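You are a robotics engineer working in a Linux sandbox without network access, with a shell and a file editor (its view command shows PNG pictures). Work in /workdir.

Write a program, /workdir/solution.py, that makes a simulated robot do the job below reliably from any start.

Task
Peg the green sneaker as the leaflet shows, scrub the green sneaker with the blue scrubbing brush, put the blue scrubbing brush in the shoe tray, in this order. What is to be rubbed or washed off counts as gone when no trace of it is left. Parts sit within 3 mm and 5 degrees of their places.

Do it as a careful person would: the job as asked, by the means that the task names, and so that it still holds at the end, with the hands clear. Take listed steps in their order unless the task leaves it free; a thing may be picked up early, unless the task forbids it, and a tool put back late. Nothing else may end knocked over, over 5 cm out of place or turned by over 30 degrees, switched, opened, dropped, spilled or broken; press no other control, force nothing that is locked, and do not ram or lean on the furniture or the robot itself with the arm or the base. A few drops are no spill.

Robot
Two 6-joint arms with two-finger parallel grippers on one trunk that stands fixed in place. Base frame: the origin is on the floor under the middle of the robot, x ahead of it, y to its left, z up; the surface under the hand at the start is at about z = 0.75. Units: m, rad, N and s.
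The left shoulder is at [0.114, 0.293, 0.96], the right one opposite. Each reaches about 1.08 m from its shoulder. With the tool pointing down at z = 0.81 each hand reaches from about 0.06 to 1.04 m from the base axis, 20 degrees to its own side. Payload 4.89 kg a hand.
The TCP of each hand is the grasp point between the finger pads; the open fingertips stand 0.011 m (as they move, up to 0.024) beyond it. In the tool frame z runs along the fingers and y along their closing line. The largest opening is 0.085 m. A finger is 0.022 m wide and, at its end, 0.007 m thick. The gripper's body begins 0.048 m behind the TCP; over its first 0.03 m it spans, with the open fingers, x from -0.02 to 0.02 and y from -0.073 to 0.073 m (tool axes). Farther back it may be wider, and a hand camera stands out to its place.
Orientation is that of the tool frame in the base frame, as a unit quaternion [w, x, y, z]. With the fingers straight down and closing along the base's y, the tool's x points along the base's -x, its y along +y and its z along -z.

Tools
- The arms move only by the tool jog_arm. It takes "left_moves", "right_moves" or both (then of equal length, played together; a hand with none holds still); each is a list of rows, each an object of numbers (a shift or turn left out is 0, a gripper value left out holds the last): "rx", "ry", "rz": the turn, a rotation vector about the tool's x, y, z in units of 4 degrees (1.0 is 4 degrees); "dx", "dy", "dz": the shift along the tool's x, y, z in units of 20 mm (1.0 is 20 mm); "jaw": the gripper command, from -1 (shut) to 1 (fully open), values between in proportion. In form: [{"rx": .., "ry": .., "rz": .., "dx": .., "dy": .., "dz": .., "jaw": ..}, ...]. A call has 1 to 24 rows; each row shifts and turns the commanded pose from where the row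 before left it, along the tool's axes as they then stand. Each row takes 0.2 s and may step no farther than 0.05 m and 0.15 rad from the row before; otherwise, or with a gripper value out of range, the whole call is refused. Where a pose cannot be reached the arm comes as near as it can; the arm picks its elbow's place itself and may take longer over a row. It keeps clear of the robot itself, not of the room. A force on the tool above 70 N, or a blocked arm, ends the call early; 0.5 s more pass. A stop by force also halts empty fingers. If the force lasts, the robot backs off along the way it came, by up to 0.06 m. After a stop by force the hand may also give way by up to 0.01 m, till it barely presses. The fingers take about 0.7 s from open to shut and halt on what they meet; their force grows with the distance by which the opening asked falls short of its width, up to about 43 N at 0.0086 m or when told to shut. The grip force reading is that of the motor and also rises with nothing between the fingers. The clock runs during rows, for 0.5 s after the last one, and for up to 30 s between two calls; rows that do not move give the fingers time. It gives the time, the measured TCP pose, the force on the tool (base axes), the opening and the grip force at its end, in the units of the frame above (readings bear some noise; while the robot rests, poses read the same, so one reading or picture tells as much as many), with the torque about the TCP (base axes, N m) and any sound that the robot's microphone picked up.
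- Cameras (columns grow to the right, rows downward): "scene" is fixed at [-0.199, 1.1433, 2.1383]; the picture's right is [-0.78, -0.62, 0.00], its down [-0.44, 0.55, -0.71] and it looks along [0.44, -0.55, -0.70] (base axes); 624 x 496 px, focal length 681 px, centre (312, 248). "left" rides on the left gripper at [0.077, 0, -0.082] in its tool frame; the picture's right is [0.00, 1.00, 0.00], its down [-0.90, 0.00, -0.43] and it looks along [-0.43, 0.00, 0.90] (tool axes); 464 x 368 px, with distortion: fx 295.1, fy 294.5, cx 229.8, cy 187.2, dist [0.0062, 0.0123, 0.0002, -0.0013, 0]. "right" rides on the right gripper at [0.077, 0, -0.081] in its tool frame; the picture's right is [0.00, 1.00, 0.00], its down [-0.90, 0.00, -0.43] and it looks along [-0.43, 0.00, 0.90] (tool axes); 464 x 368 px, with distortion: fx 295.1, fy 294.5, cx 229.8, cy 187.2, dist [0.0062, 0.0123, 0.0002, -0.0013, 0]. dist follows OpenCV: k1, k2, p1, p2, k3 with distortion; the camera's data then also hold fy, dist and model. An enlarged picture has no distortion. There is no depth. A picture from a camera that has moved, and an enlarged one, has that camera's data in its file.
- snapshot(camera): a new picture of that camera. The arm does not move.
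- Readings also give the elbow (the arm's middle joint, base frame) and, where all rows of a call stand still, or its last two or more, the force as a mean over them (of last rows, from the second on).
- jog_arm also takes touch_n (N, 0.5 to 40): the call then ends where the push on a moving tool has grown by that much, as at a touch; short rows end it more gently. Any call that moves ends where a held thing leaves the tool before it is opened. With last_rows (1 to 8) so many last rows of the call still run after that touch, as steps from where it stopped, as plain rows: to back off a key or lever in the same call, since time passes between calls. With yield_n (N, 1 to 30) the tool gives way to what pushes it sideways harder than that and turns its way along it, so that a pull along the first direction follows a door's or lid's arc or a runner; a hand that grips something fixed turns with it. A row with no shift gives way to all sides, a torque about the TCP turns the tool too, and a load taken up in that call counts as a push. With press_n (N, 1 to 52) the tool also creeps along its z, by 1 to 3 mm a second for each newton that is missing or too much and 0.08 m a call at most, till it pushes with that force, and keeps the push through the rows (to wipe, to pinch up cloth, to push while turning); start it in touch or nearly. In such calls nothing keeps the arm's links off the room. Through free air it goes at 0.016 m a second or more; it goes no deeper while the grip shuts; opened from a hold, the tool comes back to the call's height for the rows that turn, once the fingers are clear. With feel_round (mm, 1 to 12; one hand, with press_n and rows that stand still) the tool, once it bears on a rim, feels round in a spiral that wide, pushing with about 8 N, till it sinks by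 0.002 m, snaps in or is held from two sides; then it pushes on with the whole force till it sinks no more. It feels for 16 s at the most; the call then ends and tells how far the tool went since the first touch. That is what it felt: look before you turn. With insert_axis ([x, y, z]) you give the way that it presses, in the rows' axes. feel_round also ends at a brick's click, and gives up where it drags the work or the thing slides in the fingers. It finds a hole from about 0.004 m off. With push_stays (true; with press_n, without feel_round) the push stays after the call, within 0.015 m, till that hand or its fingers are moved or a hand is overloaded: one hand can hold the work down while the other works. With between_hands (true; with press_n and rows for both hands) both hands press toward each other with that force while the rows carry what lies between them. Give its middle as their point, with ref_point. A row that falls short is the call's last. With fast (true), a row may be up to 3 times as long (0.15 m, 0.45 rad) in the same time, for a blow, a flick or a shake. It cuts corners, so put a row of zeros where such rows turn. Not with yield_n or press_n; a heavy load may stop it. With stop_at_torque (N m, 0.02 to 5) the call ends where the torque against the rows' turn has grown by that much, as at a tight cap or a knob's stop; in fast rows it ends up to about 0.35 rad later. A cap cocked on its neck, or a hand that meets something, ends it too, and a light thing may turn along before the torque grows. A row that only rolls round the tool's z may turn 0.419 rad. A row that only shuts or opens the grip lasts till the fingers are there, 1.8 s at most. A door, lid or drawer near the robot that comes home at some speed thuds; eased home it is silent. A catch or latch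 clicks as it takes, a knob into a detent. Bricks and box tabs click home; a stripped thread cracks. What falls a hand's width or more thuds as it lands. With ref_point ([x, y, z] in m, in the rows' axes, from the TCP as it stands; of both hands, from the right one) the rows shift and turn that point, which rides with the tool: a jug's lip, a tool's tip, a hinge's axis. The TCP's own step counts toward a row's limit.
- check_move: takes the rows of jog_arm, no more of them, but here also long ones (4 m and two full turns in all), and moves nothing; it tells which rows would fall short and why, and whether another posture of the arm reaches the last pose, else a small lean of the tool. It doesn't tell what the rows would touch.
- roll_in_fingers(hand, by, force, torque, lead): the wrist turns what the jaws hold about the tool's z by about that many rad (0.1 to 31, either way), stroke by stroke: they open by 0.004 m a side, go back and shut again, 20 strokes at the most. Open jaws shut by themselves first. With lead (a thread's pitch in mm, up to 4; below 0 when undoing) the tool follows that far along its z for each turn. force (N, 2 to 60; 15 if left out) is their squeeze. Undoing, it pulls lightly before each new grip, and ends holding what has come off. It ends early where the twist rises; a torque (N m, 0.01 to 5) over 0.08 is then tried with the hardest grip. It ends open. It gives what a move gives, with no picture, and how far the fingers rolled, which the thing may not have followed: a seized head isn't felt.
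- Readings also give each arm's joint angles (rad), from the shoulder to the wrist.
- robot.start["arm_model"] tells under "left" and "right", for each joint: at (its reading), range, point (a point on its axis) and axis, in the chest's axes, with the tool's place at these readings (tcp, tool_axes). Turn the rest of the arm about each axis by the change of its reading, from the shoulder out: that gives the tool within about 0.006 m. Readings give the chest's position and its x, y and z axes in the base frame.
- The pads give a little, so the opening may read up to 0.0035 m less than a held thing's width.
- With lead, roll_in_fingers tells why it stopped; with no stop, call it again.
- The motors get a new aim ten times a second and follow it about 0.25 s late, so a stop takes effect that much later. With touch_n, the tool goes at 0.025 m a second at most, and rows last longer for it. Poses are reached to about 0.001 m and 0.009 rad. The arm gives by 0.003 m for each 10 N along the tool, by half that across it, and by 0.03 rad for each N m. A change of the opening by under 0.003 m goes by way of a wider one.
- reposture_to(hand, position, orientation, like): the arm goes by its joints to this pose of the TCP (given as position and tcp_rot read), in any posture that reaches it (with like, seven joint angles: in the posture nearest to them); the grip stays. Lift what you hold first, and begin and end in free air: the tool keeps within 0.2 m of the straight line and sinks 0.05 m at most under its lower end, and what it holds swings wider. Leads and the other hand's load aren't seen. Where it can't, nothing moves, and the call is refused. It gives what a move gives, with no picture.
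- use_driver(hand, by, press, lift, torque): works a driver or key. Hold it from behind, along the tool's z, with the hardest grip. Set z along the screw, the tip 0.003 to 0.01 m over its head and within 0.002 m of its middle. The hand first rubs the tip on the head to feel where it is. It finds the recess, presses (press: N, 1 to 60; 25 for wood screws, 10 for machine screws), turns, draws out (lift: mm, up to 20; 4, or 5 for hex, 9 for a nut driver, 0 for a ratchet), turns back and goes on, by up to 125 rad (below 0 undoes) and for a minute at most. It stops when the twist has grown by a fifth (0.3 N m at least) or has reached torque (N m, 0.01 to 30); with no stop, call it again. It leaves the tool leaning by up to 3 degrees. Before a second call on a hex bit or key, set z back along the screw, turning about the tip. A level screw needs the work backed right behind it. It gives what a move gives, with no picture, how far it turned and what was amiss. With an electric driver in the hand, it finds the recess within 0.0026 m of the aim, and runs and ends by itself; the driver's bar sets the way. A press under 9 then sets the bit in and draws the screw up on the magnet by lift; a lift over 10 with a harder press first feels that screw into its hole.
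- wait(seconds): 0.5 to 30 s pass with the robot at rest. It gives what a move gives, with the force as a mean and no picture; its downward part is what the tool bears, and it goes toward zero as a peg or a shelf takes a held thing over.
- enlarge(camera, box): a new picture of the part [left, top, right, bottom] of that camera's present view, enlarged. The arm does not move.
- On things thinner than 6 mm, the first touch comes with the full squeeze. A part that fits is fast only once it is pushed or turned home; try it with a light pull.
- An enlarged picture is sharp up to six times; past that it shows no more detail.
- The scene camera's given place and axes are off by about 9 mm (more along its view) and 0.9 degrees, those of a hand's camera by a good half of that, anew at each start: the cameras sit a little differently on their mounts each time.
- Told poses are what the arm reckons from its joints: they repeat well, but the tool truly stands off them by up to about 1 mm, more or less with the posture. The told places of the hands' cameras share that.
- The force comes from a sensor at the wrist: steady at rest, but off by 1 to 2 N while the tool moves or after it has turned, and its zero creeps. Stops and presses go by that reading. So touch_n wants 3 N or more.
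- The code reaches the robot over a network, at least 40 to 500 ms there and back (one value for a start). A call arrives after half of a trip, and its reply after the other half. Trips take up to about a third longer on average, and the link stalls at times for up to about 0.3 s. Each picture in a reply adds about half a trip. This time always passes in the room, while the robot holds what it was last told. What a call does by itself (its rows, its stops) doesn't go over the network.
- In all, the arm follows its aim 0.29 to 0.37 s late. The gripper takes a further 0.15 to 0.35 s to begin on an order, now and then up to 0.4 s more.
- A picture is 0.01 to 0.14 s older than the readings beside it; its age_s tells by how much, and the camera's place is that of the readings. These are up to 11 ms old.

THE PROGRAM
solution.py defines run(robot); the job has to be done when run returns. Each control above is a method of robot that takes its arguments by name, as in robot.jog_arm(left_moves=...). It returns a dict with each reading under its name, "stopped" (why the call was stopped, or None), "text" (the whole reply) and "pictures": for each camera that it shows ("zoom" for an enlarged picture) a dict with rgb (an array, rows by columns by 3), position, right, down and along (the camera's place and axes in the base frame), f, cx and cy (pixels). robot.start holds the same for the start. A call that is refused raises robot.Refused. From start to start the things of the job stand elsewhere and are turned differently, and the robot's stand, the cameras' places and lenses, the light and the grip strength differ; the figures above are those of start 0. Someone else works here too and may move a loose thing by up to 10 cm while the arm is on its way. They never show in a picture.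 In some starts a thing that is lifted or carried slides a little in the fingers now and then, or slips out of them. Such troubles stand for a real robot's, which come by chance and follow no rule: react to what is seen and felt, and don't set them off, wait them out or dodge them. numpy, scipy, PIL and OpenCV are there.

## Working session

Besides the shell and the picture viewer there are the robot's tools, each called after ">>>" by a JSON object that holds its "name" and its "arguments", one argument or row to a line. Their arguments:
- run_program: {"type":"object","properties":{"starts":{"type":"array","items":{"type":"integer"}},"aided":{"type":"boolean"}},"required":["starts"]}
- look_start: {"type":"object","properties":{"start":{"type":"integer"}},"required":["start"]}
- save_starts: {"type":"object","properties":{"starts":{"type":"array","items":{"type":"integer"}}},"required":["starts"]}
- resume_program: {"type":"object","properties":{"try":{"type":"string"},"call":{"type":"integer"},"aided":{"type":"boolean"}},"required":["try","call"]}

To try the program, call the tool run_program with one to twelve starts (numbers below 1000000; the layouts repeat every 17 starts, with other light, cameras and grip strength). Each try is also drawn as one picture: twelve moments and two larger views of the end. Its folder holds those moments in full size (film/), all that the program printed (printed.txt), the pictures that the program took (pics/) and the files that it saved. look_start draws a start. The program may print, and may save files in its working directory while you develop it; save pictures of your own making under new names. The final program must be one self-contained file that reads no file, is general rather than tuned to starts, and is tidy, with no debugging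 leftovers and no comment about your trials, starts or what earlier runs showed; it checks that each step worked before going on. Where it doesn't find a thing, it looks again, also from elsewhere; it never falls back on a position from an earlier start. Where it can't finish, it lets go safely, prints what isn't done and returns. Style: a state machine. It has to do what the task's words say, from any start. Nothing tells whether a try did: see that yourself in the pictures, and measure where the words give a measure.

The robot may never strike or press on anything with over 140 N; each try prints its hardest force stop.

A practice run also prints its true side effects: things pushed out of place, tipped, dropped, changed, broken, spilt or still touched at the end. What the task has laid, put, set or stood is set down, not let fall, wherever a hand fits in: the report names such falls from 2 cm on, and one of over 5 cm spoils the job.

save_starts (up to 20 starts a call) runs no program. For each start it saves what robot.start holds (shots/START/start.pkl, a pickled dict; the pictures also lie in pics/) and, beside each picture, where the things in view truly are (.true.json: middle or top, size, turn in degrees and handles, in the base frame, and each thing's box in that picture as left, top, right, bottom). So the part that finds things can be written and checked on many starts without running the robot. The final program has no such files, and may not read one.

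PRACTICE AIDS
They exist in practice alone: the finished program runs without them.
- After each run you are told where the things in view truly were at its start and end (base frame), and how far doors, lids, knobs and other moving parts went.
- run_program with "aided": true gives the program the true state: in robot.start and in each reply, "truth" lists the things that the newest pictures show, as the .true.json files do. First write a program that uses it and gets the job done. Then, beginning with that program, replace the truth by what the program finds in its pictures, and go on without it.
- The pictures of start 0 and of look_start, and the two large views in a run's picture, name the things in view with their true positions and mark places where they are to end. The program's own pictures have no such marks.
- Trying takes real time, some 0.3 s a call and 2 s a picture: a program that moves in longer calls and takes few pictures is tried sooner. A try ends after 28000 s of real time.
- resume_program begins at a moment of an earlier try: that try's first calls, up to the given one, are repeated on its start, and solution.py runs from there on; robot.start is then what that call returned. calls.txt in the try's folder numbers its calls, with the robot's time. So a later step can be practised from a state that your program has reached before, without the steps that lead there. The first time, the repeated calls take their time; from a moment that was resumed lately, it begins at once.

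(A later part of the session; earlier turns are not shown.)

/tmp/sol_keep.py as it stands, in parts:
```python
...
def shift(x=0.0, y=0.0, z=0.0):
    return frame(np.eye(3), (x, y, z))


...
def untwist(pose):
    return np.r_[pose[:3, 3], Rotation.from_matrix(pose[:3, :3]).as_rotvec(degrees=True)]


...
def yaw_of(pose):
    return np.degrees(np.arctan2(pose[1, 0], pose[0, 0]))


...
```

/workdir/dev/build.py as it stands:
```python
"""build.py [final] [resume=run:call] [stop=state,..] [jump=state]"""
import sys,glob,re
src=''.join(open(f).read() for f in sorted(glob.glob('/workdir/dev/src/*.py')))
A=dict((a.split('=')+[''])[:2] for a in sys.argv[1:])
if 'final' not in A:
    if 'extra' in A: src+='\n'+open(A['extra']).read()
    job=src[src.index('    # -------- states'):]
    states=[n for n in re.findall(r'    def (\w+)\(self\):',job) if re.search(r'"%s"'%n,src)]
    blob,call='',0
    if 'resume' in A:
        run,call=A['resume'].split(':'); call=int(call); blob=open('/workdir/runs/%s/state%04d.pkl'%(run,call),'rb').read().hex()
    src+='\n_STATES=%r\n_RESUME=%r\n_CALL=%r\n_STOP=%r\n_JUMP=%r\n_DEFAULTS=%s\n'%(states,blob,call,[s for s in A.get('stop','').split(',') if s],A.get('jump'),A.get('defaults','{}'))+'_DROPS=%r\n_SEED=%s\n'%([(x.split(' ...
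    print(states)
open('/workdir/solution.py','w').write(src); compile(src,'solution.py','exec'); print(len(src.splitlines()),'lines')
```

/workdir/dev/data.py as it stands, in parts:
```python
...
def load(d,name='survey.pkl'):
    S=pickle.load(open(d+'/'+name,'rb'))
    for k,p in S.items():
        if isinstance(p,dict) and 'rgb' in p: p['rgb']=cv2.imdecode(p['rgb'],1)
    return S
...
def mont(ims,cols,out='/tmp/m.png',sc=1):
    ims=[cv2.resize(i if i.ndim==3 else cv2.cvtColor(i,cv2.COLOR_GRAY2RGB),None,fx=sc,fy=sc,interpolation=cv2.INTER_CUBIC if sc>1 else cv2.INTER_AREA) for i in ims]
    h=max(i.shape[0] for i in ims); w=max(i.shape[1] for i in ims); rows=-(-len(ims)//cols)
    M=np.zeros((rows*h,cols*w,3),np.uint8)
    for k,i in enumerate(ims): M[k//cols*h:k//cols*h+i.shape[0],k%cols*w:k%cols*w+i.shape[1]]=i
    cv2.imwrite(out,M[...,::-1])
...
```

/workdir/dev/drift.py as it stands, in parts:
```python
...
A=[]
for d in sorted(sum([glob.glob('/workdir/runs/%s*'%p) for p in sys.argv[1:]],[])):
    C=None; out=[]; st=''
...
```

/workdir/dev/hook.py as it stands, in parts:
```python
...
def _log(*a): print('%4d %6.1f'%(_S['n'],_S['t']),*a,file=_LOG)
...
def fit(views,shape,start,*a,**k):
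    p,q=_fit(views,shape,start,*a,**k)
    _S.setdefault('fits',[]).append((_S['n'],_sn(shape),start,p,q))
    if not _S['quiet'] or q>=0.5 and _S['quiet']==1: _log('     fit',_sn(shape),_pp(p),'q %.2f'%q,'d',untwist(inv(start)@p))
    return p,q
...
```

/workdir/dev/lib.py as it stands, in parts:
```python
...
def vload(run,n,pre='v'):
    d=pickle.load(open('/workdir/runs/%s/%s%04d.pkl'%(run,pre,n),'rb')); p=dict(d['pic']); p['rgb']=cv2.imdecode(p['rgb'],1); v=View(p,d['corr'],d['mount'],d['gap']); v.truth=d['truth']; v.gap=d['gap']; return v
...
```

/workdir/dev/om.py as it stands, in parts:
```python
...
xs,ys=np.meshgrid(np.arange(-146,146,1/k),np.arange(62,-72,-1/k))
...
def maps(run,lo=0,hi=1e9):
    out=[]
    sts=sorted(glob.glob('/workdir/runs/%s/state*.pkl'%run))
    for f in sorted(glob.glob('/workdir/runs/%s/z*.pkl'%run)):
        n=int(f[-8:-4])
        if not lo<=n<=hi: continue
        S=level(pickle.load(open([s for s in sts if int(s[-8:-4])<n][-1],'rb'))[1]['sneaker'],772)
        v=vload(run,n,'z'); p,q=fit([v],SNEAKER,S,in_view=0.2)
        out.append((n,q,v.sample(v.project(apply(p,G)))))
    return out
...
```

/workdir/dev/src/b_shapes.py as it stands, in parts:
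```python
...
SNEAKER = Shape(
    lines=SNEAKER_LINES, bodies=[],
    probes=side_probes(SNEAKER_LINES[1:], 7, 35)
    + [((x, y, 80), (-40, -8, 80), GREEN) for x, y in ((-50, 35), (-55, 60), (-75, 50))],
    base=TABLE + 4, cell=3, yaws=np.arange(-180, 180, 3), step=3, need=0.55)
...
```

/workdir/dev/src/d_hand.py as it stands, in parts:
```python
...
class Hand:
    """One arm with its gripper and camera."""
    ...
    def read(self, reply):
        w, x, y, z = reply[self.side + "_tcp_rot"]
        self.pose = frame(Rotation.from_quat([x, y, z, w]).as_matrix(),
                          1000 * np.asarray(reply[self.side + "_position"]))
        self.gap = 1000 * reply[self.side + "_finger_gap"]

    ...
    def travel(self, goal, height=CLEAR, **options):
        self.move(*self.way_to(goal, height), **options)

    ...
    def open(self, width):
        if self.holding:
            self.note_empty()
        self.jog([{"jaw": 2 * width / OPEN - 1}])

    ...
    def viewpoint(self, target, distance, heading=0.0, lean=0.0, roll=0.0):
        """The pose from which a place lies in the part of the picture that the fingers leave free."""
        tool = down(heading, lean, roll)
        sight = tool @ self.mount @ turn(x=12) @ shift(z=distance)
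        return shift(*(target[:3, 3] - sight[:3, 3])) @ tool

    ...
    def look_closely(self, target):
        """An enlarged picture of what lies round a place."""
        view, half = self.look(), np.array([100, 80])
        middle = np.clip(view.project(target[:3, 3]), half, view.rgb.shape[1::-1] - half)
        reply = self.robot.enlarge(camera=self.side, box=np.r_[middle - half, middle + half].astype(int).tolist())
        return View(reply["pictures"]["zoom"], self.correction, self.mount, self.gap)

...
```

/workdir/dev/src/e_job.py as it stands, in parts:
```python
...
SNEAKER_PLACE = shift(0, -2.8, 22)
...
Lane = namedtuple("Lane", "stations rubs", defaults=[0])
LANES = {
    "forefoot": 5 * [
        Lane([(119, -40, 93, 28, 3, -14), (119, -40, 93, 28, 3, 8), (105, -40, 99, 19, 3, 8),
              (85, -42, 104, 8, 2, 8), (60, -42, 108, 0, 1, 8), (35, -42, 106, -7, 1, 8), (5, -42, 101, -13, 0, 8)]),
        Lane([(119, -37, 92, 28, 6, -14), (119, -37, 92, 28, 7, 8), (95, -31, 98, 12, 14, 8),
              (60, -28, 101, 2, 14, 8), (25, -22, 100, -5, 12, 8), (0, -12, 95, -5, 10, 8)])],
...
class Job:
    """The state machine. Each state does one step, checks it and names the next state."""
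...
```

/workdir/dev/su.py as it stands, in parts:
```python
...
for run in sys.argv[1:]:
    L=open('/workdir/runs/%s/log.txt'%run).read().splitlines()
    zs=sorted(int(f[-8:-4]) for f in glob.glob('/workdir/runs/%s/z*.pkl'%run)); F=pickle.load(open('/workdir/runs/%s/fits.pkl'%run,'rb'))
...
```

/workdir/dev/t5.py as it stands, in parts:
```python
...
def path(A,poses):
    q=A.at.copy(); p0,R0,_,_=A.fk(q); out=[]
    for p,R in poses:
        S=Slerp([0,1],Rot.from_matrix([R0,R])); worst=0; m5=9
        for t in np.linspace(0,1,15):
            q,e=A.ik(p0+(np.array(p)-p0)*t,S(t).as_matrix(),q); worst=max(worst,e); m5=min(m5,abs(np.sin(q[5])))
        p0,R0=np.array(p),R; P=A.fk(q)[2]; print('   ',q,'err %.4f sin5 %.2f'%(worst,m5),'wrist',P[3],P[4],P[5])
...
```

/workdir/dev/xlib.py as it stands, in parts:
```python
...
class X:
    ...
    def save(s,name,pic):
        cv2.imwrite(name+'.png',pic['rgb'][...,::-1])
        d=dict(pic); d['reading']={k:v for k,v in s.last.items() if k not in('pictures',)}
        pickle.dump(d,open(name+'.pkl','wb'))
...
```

```bash
cd /workdir/dev; ./py <<'E'
ims=[]
for n in (220,226,232,238,244,250,256,262,268,274,281,288):
    v=vload('039_start75',n); im=v.rgb.copy(); cv2.putText(im,str(n),(3,14),0,0.5,(255,255,0)); ims.append(im)
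cv2.imwrite('/tmp/m.png',np.vstack([np.hstack(ims[i:i+4]) for i in (0,4,8)])[...,::-1])
E
```

```text
(no output)
```

View /tmp/m.png

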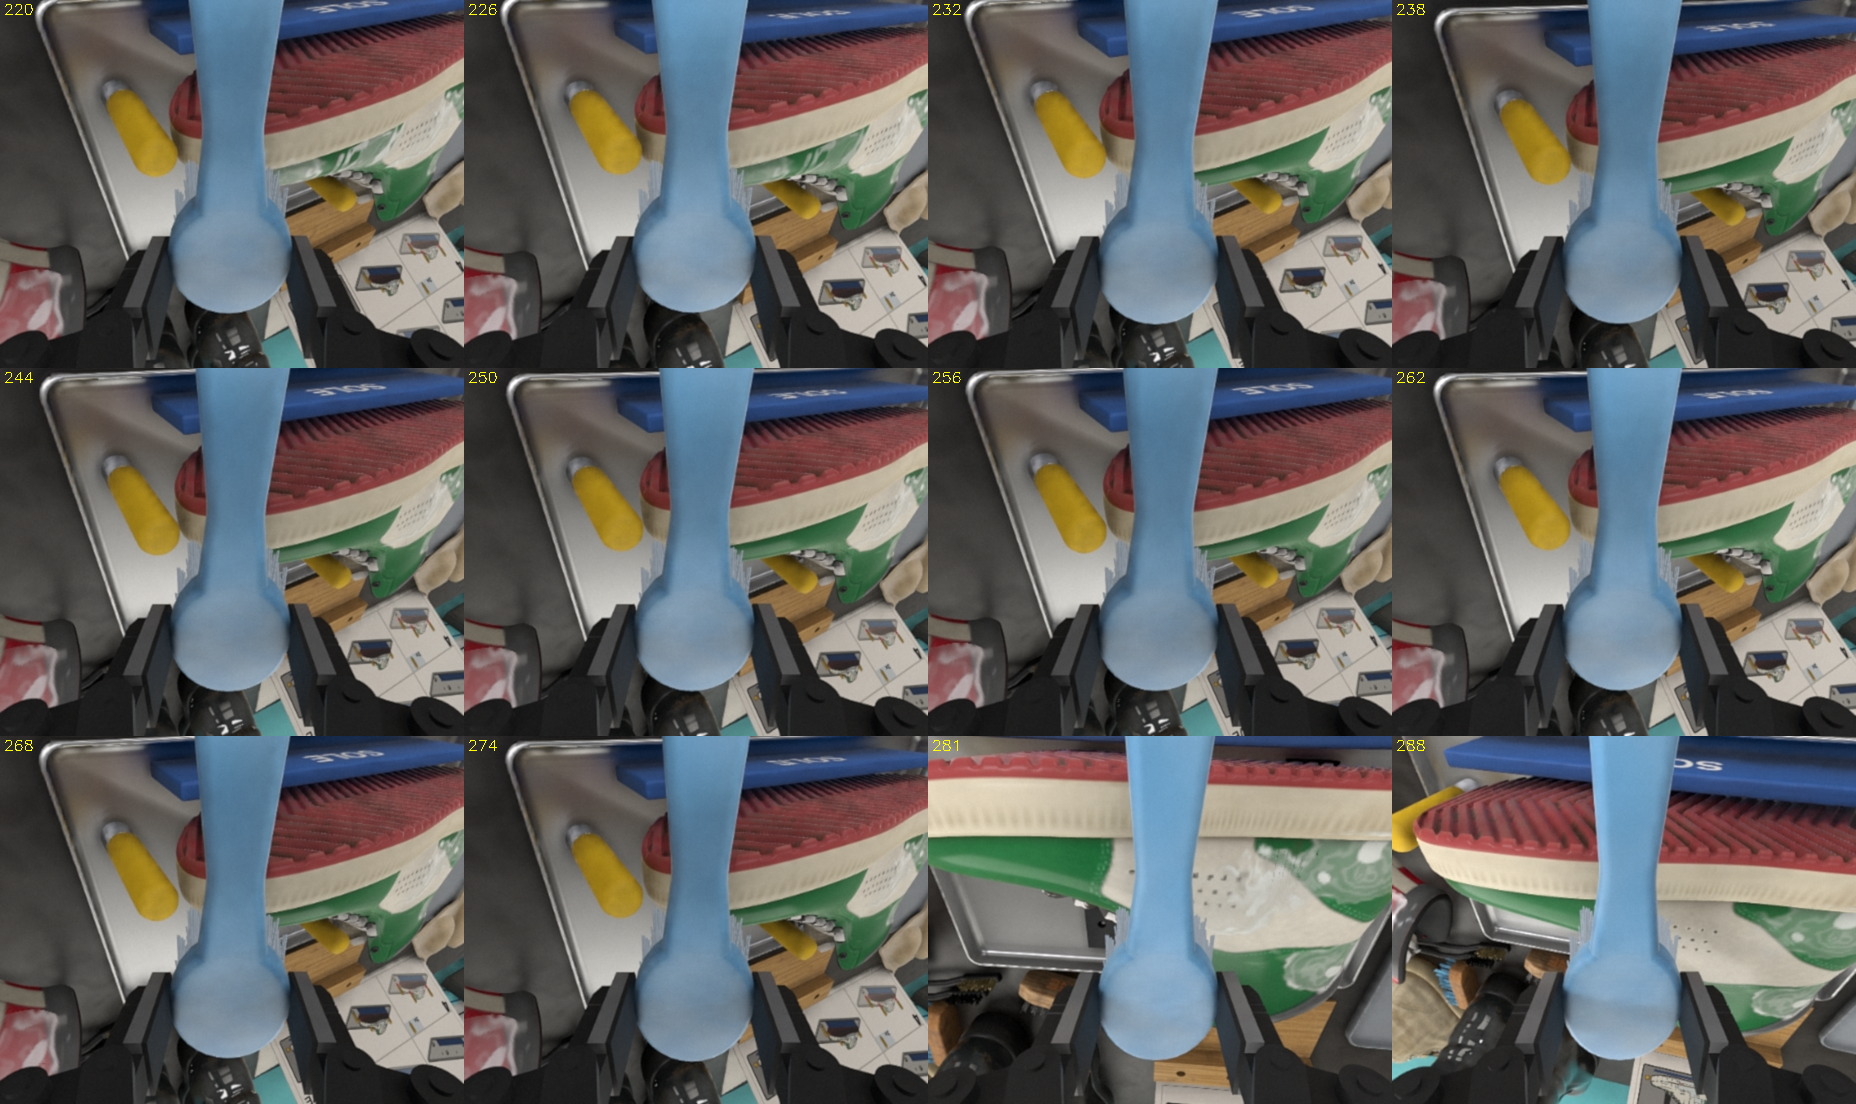

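```bash
cd /workdir/dev; cat > x/pairs.py <<'E'
_scrub=Job.scrub
def _zooms(self,which=(1,)):
    hand, heading = self.left, yaw_of(self.sneaker) + 90
    views=[]
    for (x, y, aside), roll in itertools.product([((-85, -3, -80), (70, -25, 80))[k] for k in which], (-18, 15)):
        target = self.sneaker @ shift(x, y, 85)
        hand.travel(hand.viewpoint(target, 240, heading, 0, roll) @ shift(y=aside))
        views.append(hand.look_closely(target))
    sn,q=fit(views,SNEAKER,self.sneaker,in_view=0.2); _log('POSE',untwist(inv(self.cradle@SNEAKER_PLACE)@sn).round(2).tolist())
def _probe(self):
    _zooms(self,(0,1))
    for k in range(4):
        self.lanes=LANES['forefoot'][:2]; _scrub(self); _zooms(self)
    return 'done'
Job.scrub=_probe
Job.put_back=lambda s:None
Hand.lower=lambda *a:None
E
python build.py resume=039_start75:218 extra=x/pairs.py
```

```text
['survey', 'check_bars', 'take_bar', 'set_bar', 'retrieve_bar', 'check_sneaker', 'retrieve_sneaker', 'take_sneaker', 'lay_sneaker', 'check_pegs', 'take_peg', 'set_peg', 'retrieve_peg', 'stand_peg', 'take_brush', 'hand_over', 'retrieve_brush', 'scrub', 'inspect', 'stow', 'check_tray']
1421 lines
```

>>> {"name": "resume_program", "arguments": {
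  "try": "039_start75",
  "call": 218,
  "aided": true
}}

```text
start 75: the program ran to its end; ended at 501 s after 87 calls; force stops 0; side effects: scrub brush is still touched; picture: runs/040_start75/film.png
truly, at the start (base frame, m): scrubbing cradle middle [0.615, 0.065, 0.779], turned -90.0 degrees; rest bar middle [0.785, 0.166, 0.763], turned 0.0 degrees; rest bar middle [0.839, 0.166, 0.763], turned 0.0 degrees; holding peg middle [0.891, 0.232, 0.802], turned -90.0 degrees; holding peg middle [0.891, 0.167, 0.802], turned -90.0 degrees; holding peg middle [0.892, 0.102, 0.802], turned -90.0 degrees; green sneaker middle [0.66, 0.396, 0.804], turned 0.0 degrees; blue scrubbing brush middle [0.584, -0.448, 0.765], turned -110.0 degrees; new stud middle [0.578, 0.573, 0.776], turned -90.0 degrees; shoe tray middle [0.66, 0.395, 0.756], turned -90.0 degrees; new stud middle [0.632, 0.573, 0.776], turned -90.0 degrees; black-bristled shoe brush middle [0.781, -0.031, 0.768], turned -108.0 degrees; right red sneaker middle [0.735, -0.297, 0.801], turned -41.0 degrees; new stud middle [0.578, 0.627, 0.776], turned -90.0 degrees; brass wire brush middle [0.772, -0.201, 0.76], turned -83.0 degrees; stud block middle [0.605, 0.6, 0.759], turned -90.0 degrees
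truly, at the end (base frame, m): scrubbing cradle middle [0.615, 0.065, 0.779], turned -90.0 degrees; rest bar middle [0.615, 0.014, 0.763], turned 89.0 degrees; rest bar middle [0.615, 0.166, 0.763], turned 90.0 degrees; holding peg middle [0.66, 0.061, 0.801], turned 45.0 degrees; holding peg middle [0.56, -0.098, 0.8], turned 11.0 degrees; holding peg middle [0.593, 0.228, 0.8], turned -166.0 degrees; green sneaker middle [0.612, 0.067, 0.822], turned -91.0 degrees; blue scrubbing brush middle [0.434, 0.392, 1.109], turned 179.0 degrees; shoe tray top [0.659, 0.396, 0.754], turned -90.0 degrees; new stud middle [0.578, 0.573, 0.776], turned -90.0 degrees; shoe tray middle [0.659, 0.396, 0.756], turned -90.0 degrees; new stud middle [0.632, 0.573, 0.776], turned -90.0 degrees; black-bristled shoe brush middle [0.781, -0.031, 0.768], turned -108.0 degrees; right red sneaker middle [0.735, -0.297, 0.801], turned -41.0 degrees; new stud middle [0.578, 0.627, 0.776], turned -90.0 degrees; brass wire brush middle [0.772, -0.201, 0.76], turned -83.0 degrees
Not done: scrubbing the sneaker; putting the brush in the tray
```

```bash
cd /workdir/dev; grep POSE ../runs/040_start75/log.txt; python om.py 040_start75:218:231 040_start75:232:249 040_start75:250:267 040_start75:268:285 040_start75:286:310 2>/dev/null
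```

```text
 230  385.1 POSE [1.08, 0.11, -0.58, -0.17, 0.13, -0.33]
 248  412.0 POSE [0.9, 0.33, -0.72, -0.09, 0.02, -0.59]
 266  438.9 POSE [0.18, 0.38, -0.83, -0.07, 0.06, -0.76]
 285  466.8 POSE [-0.47, 0.16, -0.5, -0.06, 0.07, -0.86]
 303  494.3 POSE [-1.27, 0.04, -1.04, -0.04, 0.12, -1.21]
040_start75:218:231 [(221, np.float64(0.85)), (224, np.float64(0.8)), (227, np.float64(0.81)), (230, np.float64(0.79))]
040_start75:232:249 [(245, np.float64(0.83)), (248, np.float64(0.79))]
040_start75:250:267 [(263, np.float64(0.84)), (266, np.float64(0.79))]
040_start75:268:285 [(282, np.float64(0.83)), (285, np.float64(0.79))]
040_start75:286:310 [(300, np.float64(0.85)), (303, np.float64(0.79))]
```

View /tmp/m.png

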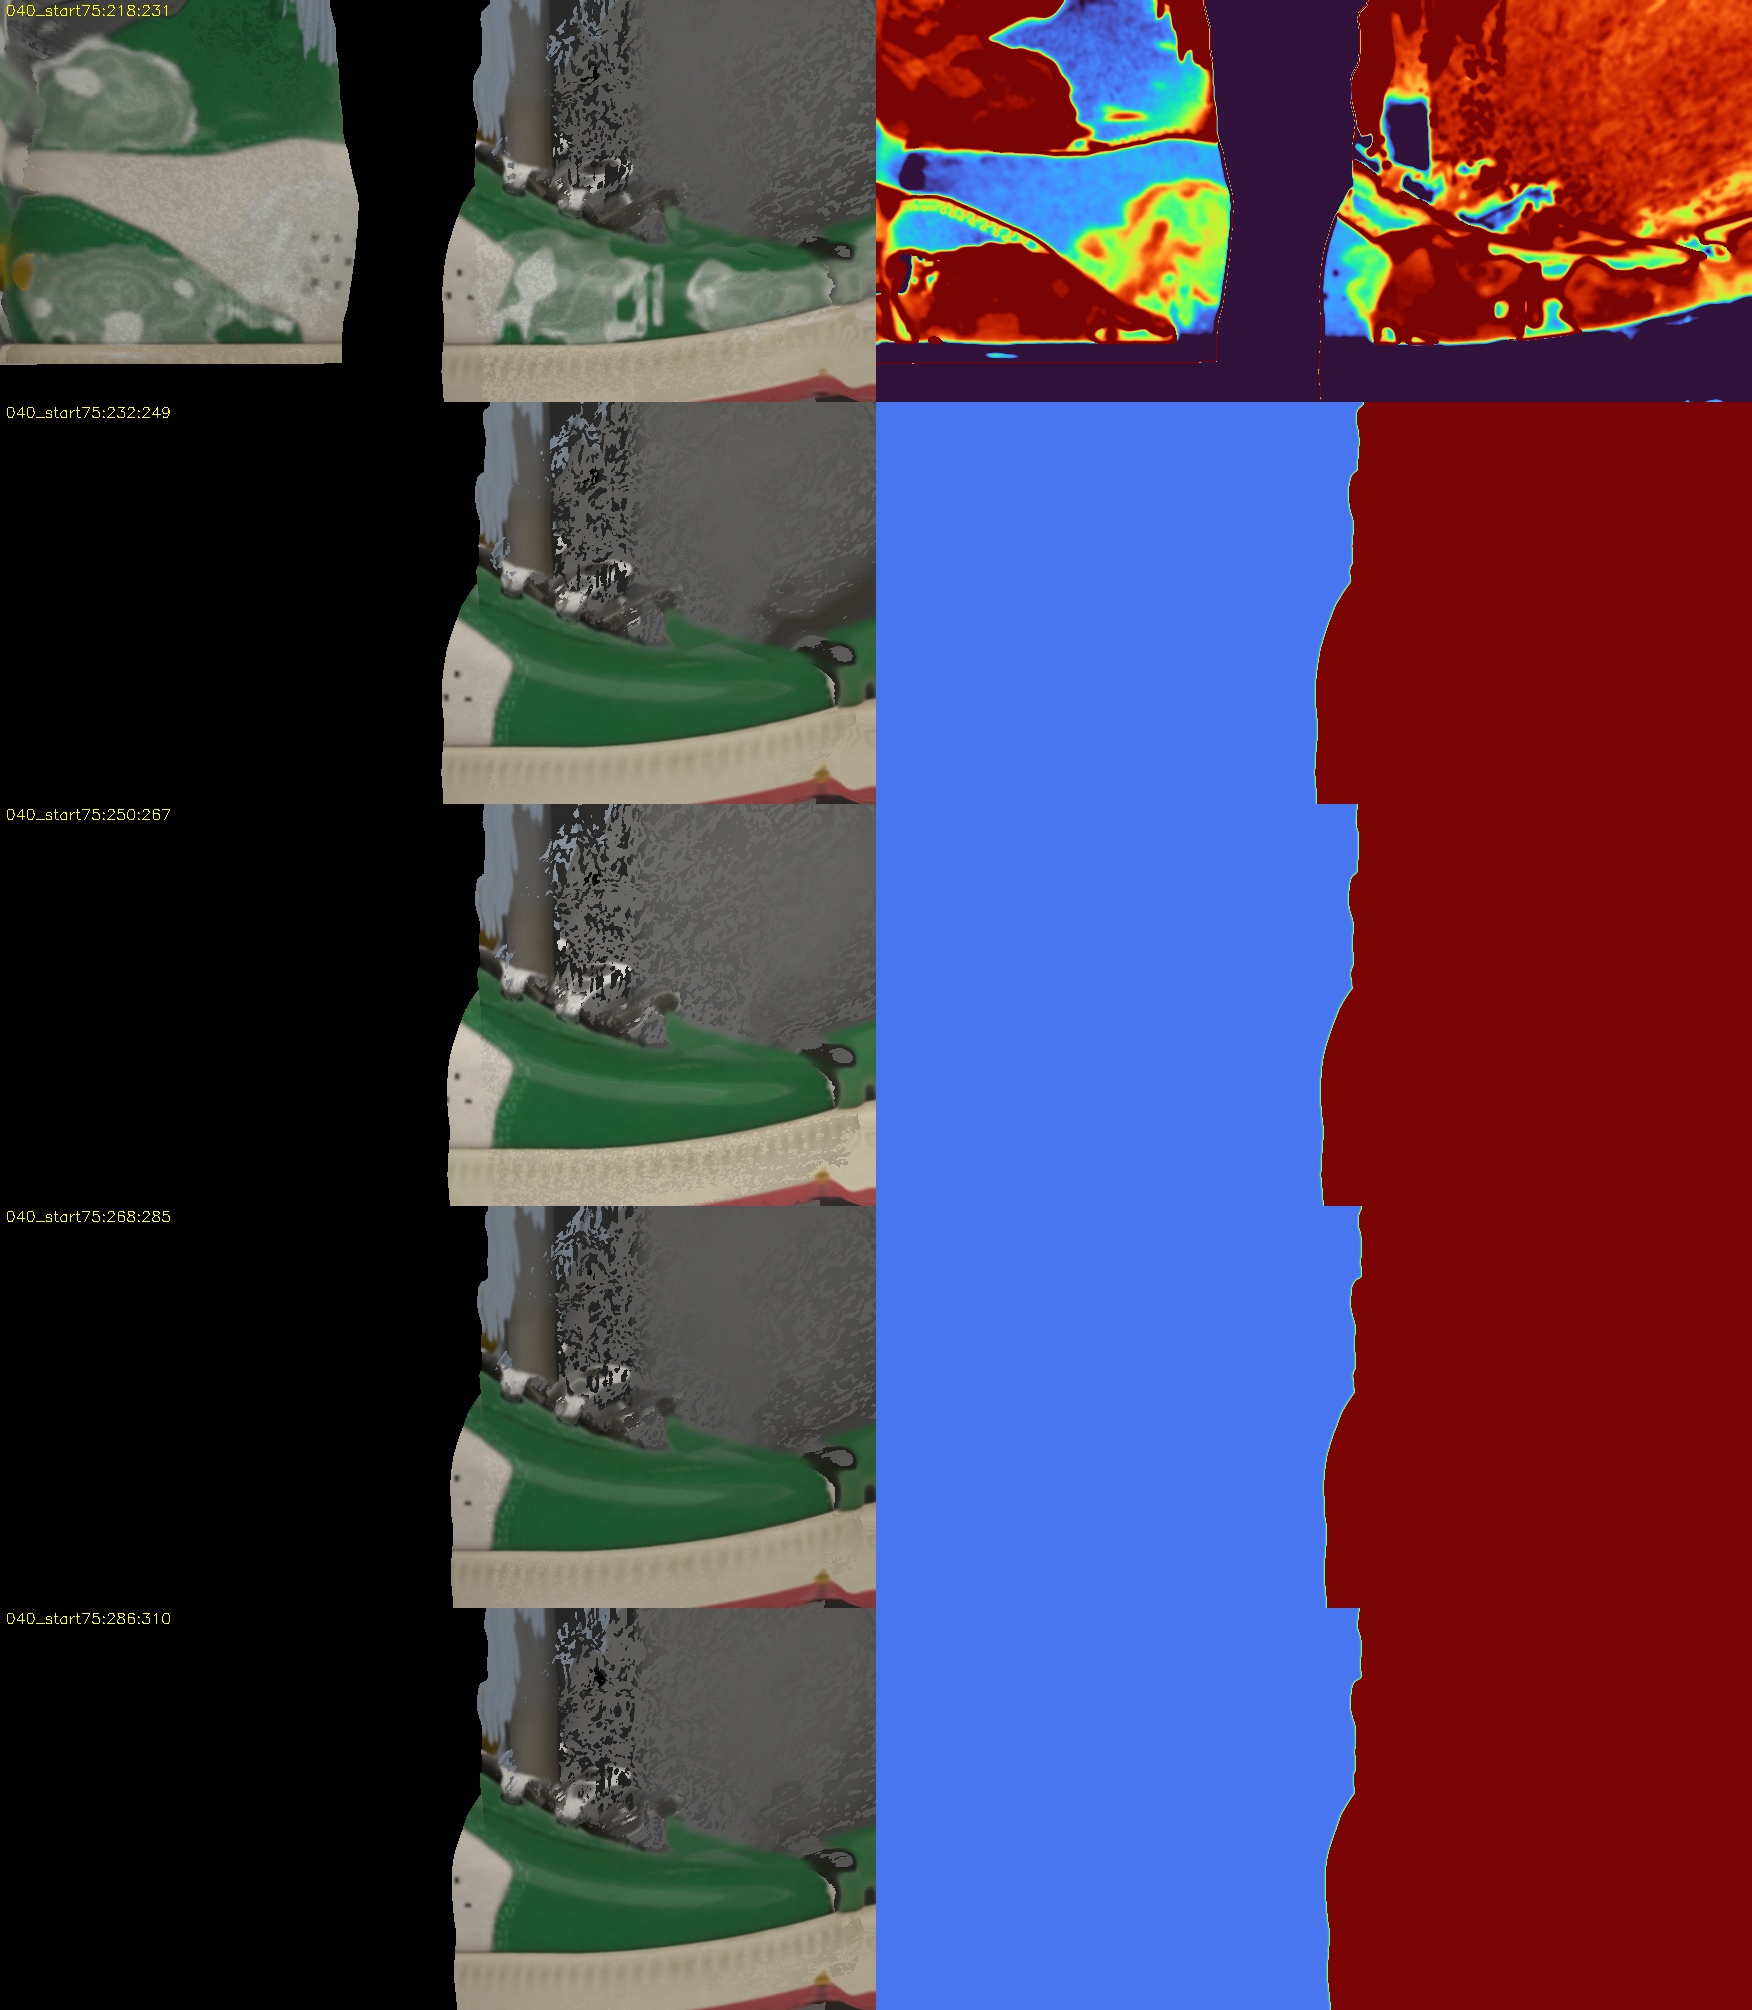

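```bash
cd /workdir/dev; ./py <<'E' 2>/dev/null
exec(open('om.py').read().split("if __name__")[0])
R=[(218,231),(232,249),(250,267),(268,285),(286,310)]
M=[maps('040_start75',*r)[-2:] for r in R]
rows=[]
for m in M[:4]:
    row=[]
    for k in (0,1):
        a,b=m[k][2],M[4][k][2]
        d=cv2.GaussianBlur(np.nan_to_num(a[...,2]/a[...,1]-b[...,2]/b[...,1]),(0,0),1.5)
        row.append(cv2.applyColorMap(np.clip((d+0.015)/0.06*255,0,255).astype(np.uint8),cv2.COLORMAP_TURBO)[170:380,440:])
    rows.append(np.hstack(row))
cv2.imwrite('/tmp/m.png',cv2.resize(np.vstack(rows),None,fx=1.5,fy=1.5))
E
```

```text
(no output)
```

View /tmp/m.png

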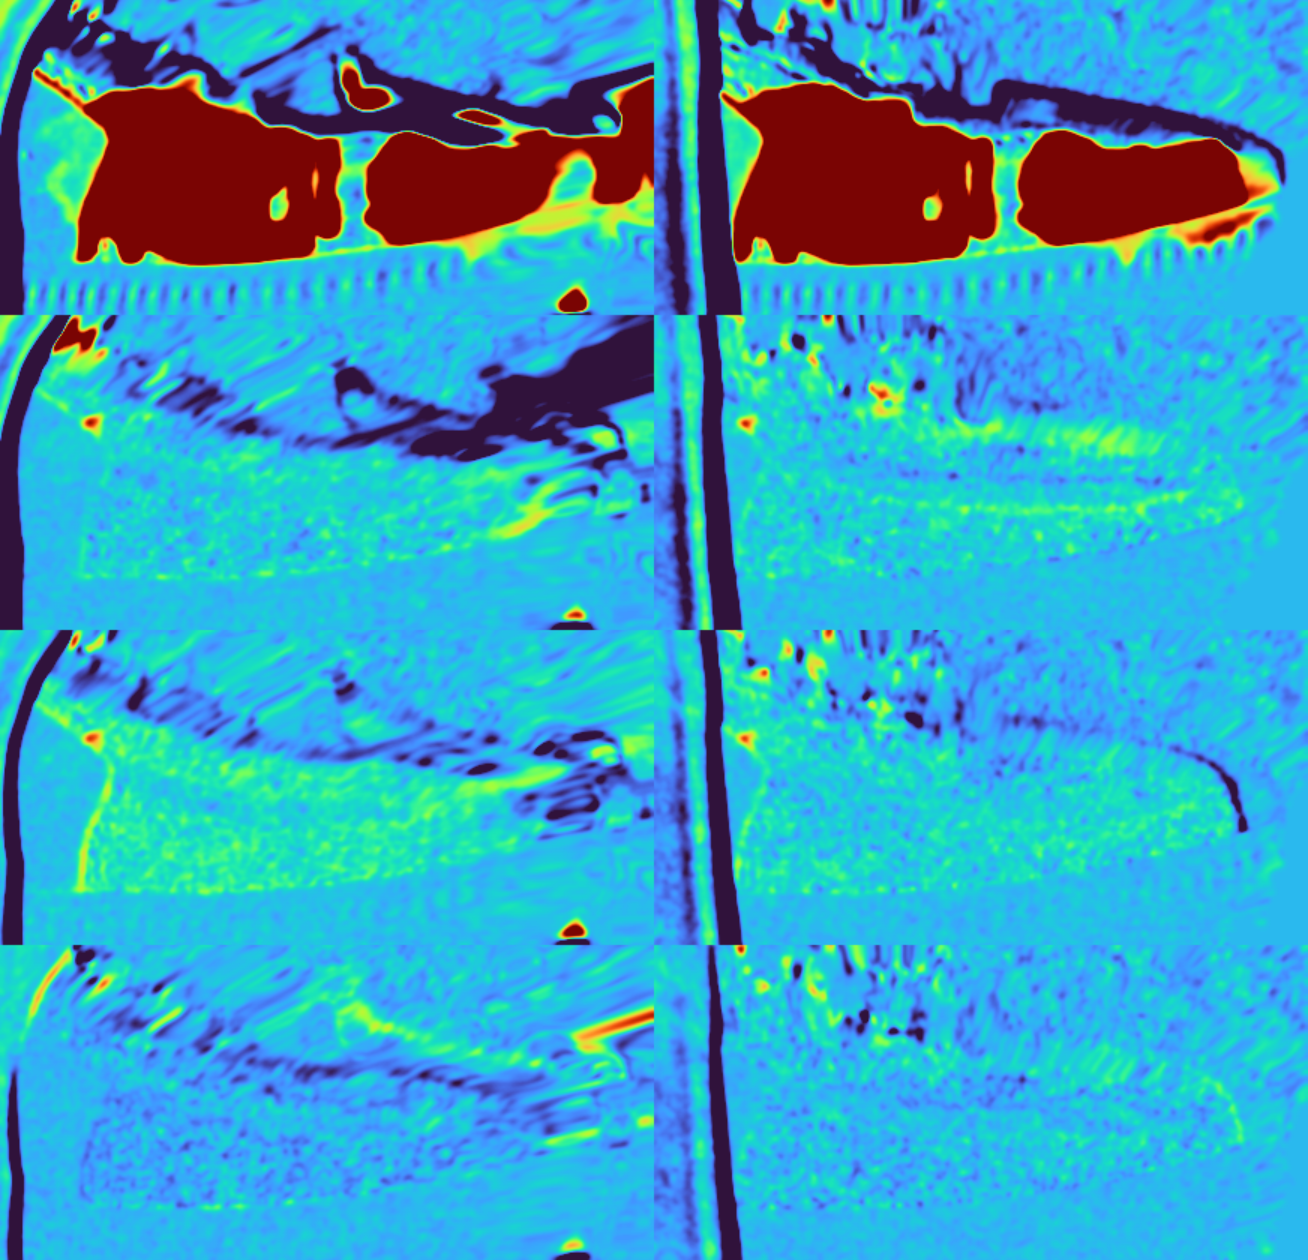

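```bash
cd /workdir/dev; cat > dm.py <<'E'
"""dm.py PREFIX.. : each run's last inspection against the median of clean runs"""
exec(open('om.py').read().split("if __name__")[0])
import warnings; warnings.simplefilter('ignore')
def insp(run):
    fs=sorted(glob.glob('/workdir/runs/%s/state*.pkl'%run)); ns=[int(f[-8:-4]) for f in fs if pickle.load(open(f,'rb'))[0]=='inspect']
    return ns
def ratio(run,n):
    c='/tmp/r_%s_%d.npy'%(run,n)
    if not os.path.exists(c):
        ms=maps(run,n,n+13)[:4]; out=[]
        for m in ms:
            a=m[2].copy(); blue=(a[...,2]>1.15*a[...,0])&(a[...,2]>1.04*a[...,1]); a[cv2.dilate(blue.astype(np.uint8),np.ones((9,9)))>0]=np.nan
            out.append(np.log(a[...,2]/a[...,1]))
        np.save(c,np.array(out,np.float32))
    return np.load(c)
def nblur(a,s):
    w=np.isfinite(a).astype(np.float32); return np.where(w>0,cv2.GaussianBlur(np.nan_to_num(a),(0,0),s)/(cv2.GaussianBlur(w,(0,0),s)+1e-6),np.nan)
if not os.path.exists('clean_ref.npy'):
    runs=[os.path.basename(d) for d in sorted(glob.glob('/workdir/runs/03[89]*'))]
    np.save('clean_ref.npy',np.nanmedian([ratio(r,insp(r)[-1]) for r in runs],0))
REF=np.load('clean_ref.npy')
poly=np.array([(-138,-53),(60,-54),(100,-49),(132,-41),(130,-27),(110,-21),(70,-18),(40,-8),(10,3),(-25,22),(-40,58),(-100,52),(-132,38)])
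MASK=np.zeros(xs.shape,np.uint8); cv2.fillPoly(MASK,[np.c_[(poly[:,0]+146)*3,(62-poly[:,1])*3].astype(np.int32)],1)
def diff(run,n):
    D=[]
    for a,b in zip(ratio(run,n),REF):
        a,b=nblur(a,1.3),nblur(b,1.3); ok=np.isfinite(a+b)&(MASK>0)
        gy,gx=np.gradient(b); X=np.dstack([np.ones_like(b),b,gx,gy,xs,ys,cv2.Laplacian(b.astype(np.float32),cv2.CV_32F)]); ok&=np.isfinite(X.sum(2))
        if ok.sum()<500: continue
        c=np.linalg.lstsq(X[ok],a[ok],rcond=None)[0]; r=a-X@c
        D.append(np.where(ok,r/(1+(np.hypot(gx,gy)/0.012)**2)**0.5,np.nan))
    return np.nanmin(D,0)
ims=[]
for p in sys.argv[1:]:
  for d in sorted(glob.glob('/workdir/runs/%s*'%p)):
    run=os.path.basename(d)
    for n in insp(run)[-1:]:
        try: r=diff(run,n)
        except Exception as e: print(run,e); continue
        i=np.unravel_index(np.nanargmax(r),r.shape); print(run,n,'max %.3f at (%.0f,%.0f)'%(r[i],xs[i],ys[i]),'px>0.03:',(r>0.03).sum())
        im=cv2.applyColorMap(np.clip((np.nan_to_num(r,nan=-1)+0.015)/0.06*255,0,255).astype(np.uint8),cv2.COLORMAP_TURBO)[:360,10:850,::-1].copy()
        im=cv2.resize(im,None,fx=0.72,fy=0.72,interpolation=cv2.INTER_AREA); cv2.putText(im,run,(400,20),0,0.55,(255,255,255)); ims.append(im)
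mont(ims,3)
E
python dm.py 038 039
```

```text
038_start57 309 max 0.243 at (-43,42) px>0.03: 526
038_start62 312 max 0.276 at (-39,39) px>0.03: 1170
038_start70 298 max 0.154 at (-29,28) px>0.03: 76
038_start72 312 max 0.152 at (-35,31) px>0.03: 224
039_start43 354 max 0.252 at (-39,45) px>0.03: 442
039_start45 298 max 0.041 at (-136,-29) px>0.03: 47
039_start68 295 max 0.218 at (-15,13) px>0.03: 207
039_start69 293 max 0.048 at (29,-4) px>0.03: 74
039_start71 353 max 0.077 at (-34,43) px>0.03: 11
039_start73 297 max 0.183 at (-22,20) px>0.03: 378
039_start75 309 max 0.036 at (-136,-29) px>0.03: 29
039_start76 294 max 0.189 at (-32,38) px>0.03: 549
```

View /tmp/m.png

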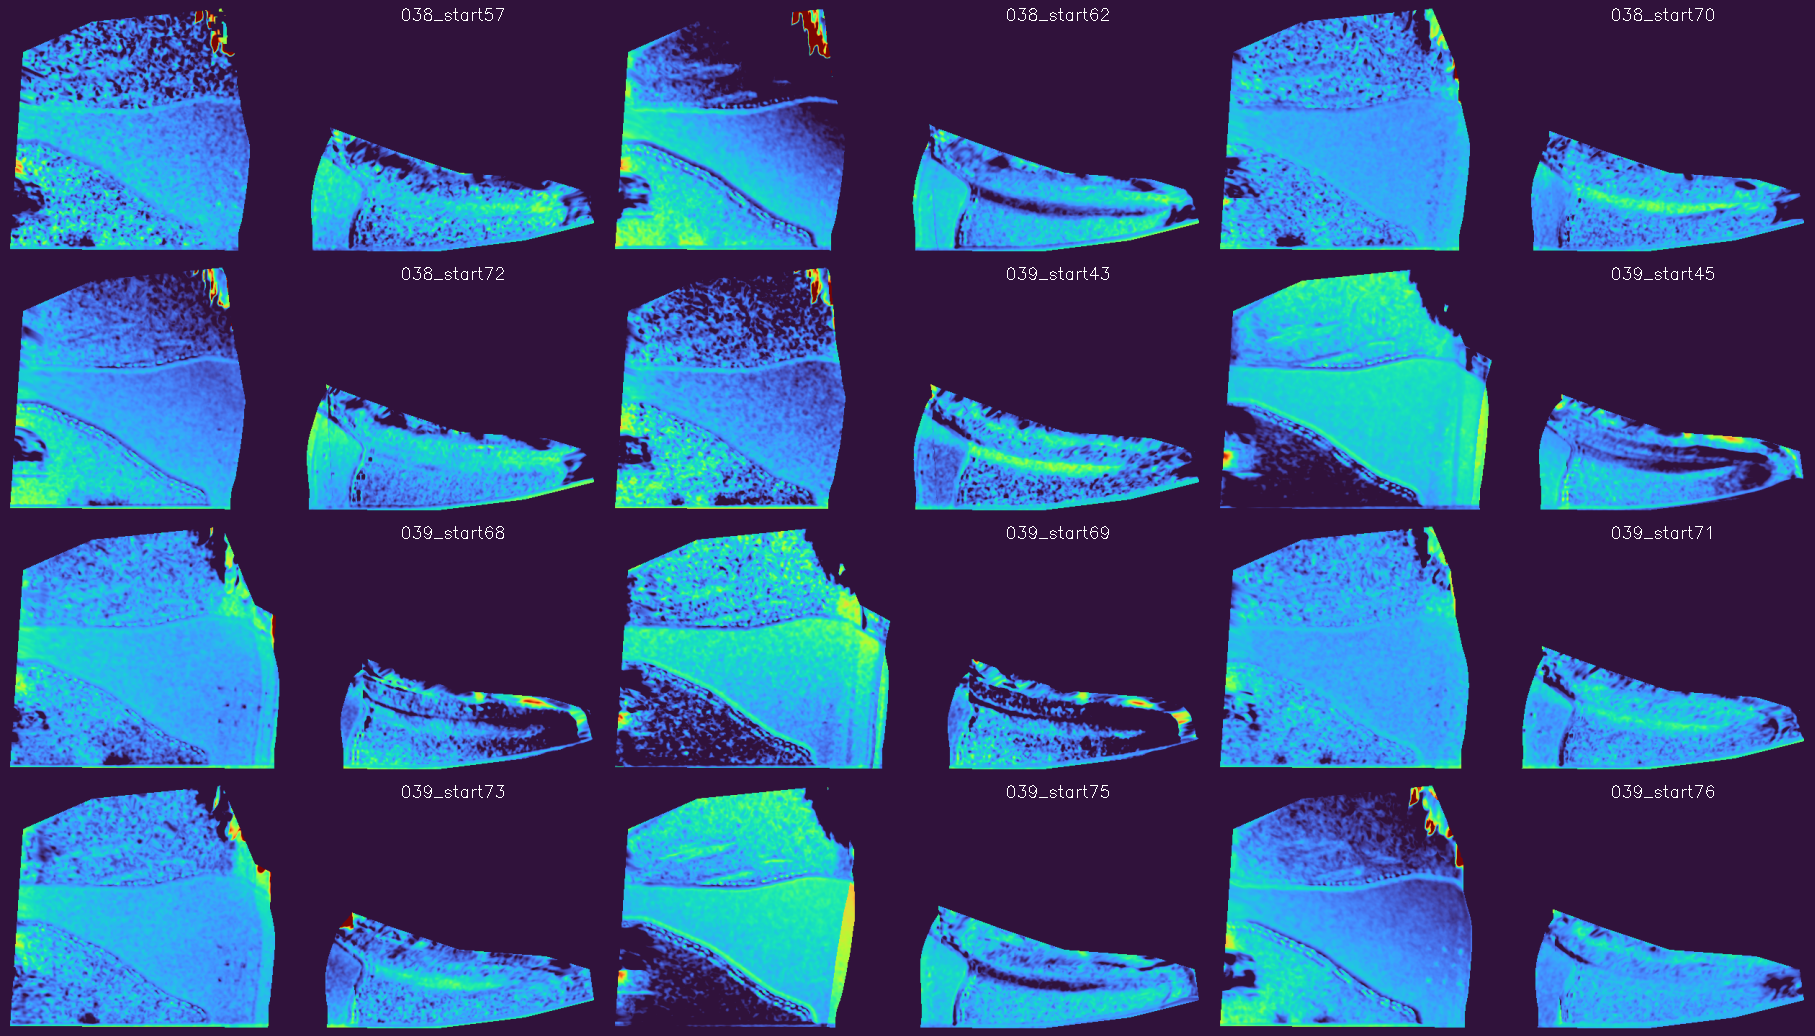

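```bash
cd /workdir/dev; cat > x/pairs.py <<'E'
_scrub=Job.scrub
def _zooms(self,which=(1,)):
    hand, heading = self.left, yaw_of(self.sneaker) + 90
    views=[]
    for (x, y, aside), roll in itertools.product([((-85, -3, -80), (70, -25, 80))[k] for k in which], (-18, 15)):
        target = self.sneaker @ shift(x, y, 85)
        hand.travel(hand.viewpoint(target, 240, heading, 0, roll) @ shift(y=aside))
        views.append(hand.look_closely(target))
    sn,q=fit(views,SNEAKER,self.sneaker,in_view=0.2); _log('POSE',untwist(inv(self.cradle@SNEAKER_PLACE)@sn).round(2).tolist())
HEEL=[Lane([(-30, -42, 94, -12, 0, 0), (-55, -42, 89, -7, 0, 0), (-100, -42, 83, -10, 0, 0), (-115, -44, 79, -17, 0, -3), (-128, -44, 74, -29, 0, -8)], 4)]
def _probe(self):
    for lanes,w in ((LANES['forefoot'][:2],(1,)),(LANES['side'],(0,1)),(HEEL,(0,)),(LANES['groove'],(0,)),(LANES['collar'],(0,1))):
        self.lanes=list(lanes); _scrub(self); _zooms(self,w)
    return 'done'
Job.scrub=_probe
Job.put_back=lambda s:None
Hand.lower=lambda *a:None
E
python build.py resume=039_start75:218 extra=x/pairs.py
```

```text
['survey', 'check_bars', 'take_bar', 'set_bar', 'retrieve_bar', 'check_sneaker', 'retrieve_sneaker', 'take_sneaker', 'lay_sneaker', 'check_pegs', 'take_peg', 'set_peg', 'retrieve_peg', 'stand_peg', 'take_brush', 'hand_over', 'retrieve_brush', 'scrub', 'inspect', 'stow', 'check_tray']
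1421 lines
```

>>> {"name": "resume_program", "arguments": {
  "try": "039_start75",
  "call": 218,
  "aided": true
}}

```text
start 75: the program ran to its end; ended at 513 s after 86 calls; force stops 0; side effects: scrub brush is still touched; picture: runs/041_start75/film.png
truly, at the start (base frame, m): scrubbing cradle middle [0.615, 0.065, 0.779], turned -90.0 degrees; rest bar middle [0.785, 0.166, 0.763], turned 0.0 degrees; rest bar middle [0.839, 0.166, 0.763], turned 0.0 degrees; holding peg middle [0.891, 0.232, 0.802], turned -90.0 degrees; holding peg middle [0.891, 0.167, 0.802], turned -90.0 degrees; holding peg middle [0.892, 0.102, 0.802], turned -90.0 degrees; green sneaker middle [0.66, 0.396, 0.804], turned 0.0 degrees; blue scrubbing brush middle [0.584, -0.448, 0.765], turned -110.0 degrees; new stud middle [0.578, 0.573, 0.776], turned -90.0 degrees; shoe tray middle [0.66, 0.395, 0.756], turned -90.0 degrees; new stud middle [0.632, 0.573, 0.776], turned -90.0 degrees; black-bristled shoe brush middle [0.781, -0.031, 0.768], turned -108.0 degrees; right red sneaker middle [0.735, -0.297, 0.801], turned -41.0 degrees; new stud middle [0.578, 0.627, 0.776], turned -90.0 degrees; brass wire brush middle [0.772, -0.201, 0.76], turned -83.0 degrees; stud block middle [0.605, 0.6, 0.759], turned -90.0 degrees
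truly, at the end (base frame, m): scrubbing cradle middle [0.615, 0.065, 0.779], turned -90.0 degrees; rest bar middle [0.615, 0.013, 0.763], turned 90.0 degrees; rest bar middle [0.615, 0.165, 0.763], turned 90.0 degrees; holding peg middle [0.66, 0.061, 0.801], turned 45.0 degrees; holding peg middle [0.56, -0.099, 0.8], turned 11.0 degrees; holding peg middle [0.592, 0.227, 0.8], turned -166.0 degrees; green sneaker middle [0.612, 0.062, 0.822], turned -91.0 degrees; blue scrubbing brush middle [0.435, 0.394, 1.11], turned 179.0 degrees; shoe tray top [0.659, 0.396, 0.754], turned -90.0 degrees; new stud middle [0.578, 0.573, 0.776], turned -90.0 degrees; shoe tray middle [0.659, 0.396, 0.756], turned -90.0 degrees; new stud middle [0.632, 0.573, 0.776], turned -90.0 degrees; black-bristled shoe brush middle [0.781, -0.031, 0.768], turned -108.0 degrees; right red sneaker middle [0.735, -0.297, 0.801], turned -41.0 degrees; new stud middle [0.578, 0.627, 0.776], turned -90.0 degrees; brass wire brush middle [0.772, -0.201, 0.76], turned -83.0 degrees
Not done: scrubbing the sneaker; putting the brush in the tray
```

```bash
cd /workdir/dev; grep POSE ../runs/041_start75/log.txt; cat > d2.py <<'E'
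exec(open('om.py').read().split("if __name__")[0])
import warnings; warnings.simplefilter('ignore')
exec(open('dm.py').read().split("def insp")[0].split('\n',2)[2]); 
run=sys.argv[1]; REF=np.load('/tmp/r_%s.npy'%sys.argv[2])
ms=maps(run); poses=[int(l.split()[0]) for l in open('/workdir/runs/%s/log.txt'%run) if 'POSE' in l]
ims=[]
for lo,hi in zip([0]+poses,poses):
    D=[]
    for n,q,a in [m for m in ms if lo<m[0]<=hi]:
        r=np.log(a[...,2]/a[...,1]); k=np.argmin([(np.isfinite(r)!=np.isfinite(b)).sum() for b in REF]); D.append(r-REF[k])
    d=cv2.GaussianBlur(np.nan_to_num(np.nanmin(D,0)),(0,0),1.5)
    im=cv2.applyColorMap(np.clip((d+0.02)/0.08*255,0,255).astype(np.uint8),cv2.COLORMAP_TURBO)[:370,:,::-1].copy(); cv2.putText(im,str(hi),(400,20),0,0.6,(255,255,255)); ims.append(im)
mont(ims,2)
E
python d2.py 041_start75 039_start75_309
```

```text
 236  402.5 POSE [0.99, 0.66, -1.08, -0.05, 0.08, -0.76]
 255  426.8 POSE [0.58, -0.09, -0.46, -0.15, 0.1, -0.57]
 269  453.4 POSE [1.2, -0.29, -0.2, -0.12, 0.02, -0.64]
 283  479.2 POSE [1.61, -0.4, -0.26, -0.12, 0.03, -0.54]
 302  506.1 POSE [2.45, -0.17, -0.6, -0.15, 0.12, -0.71]
```

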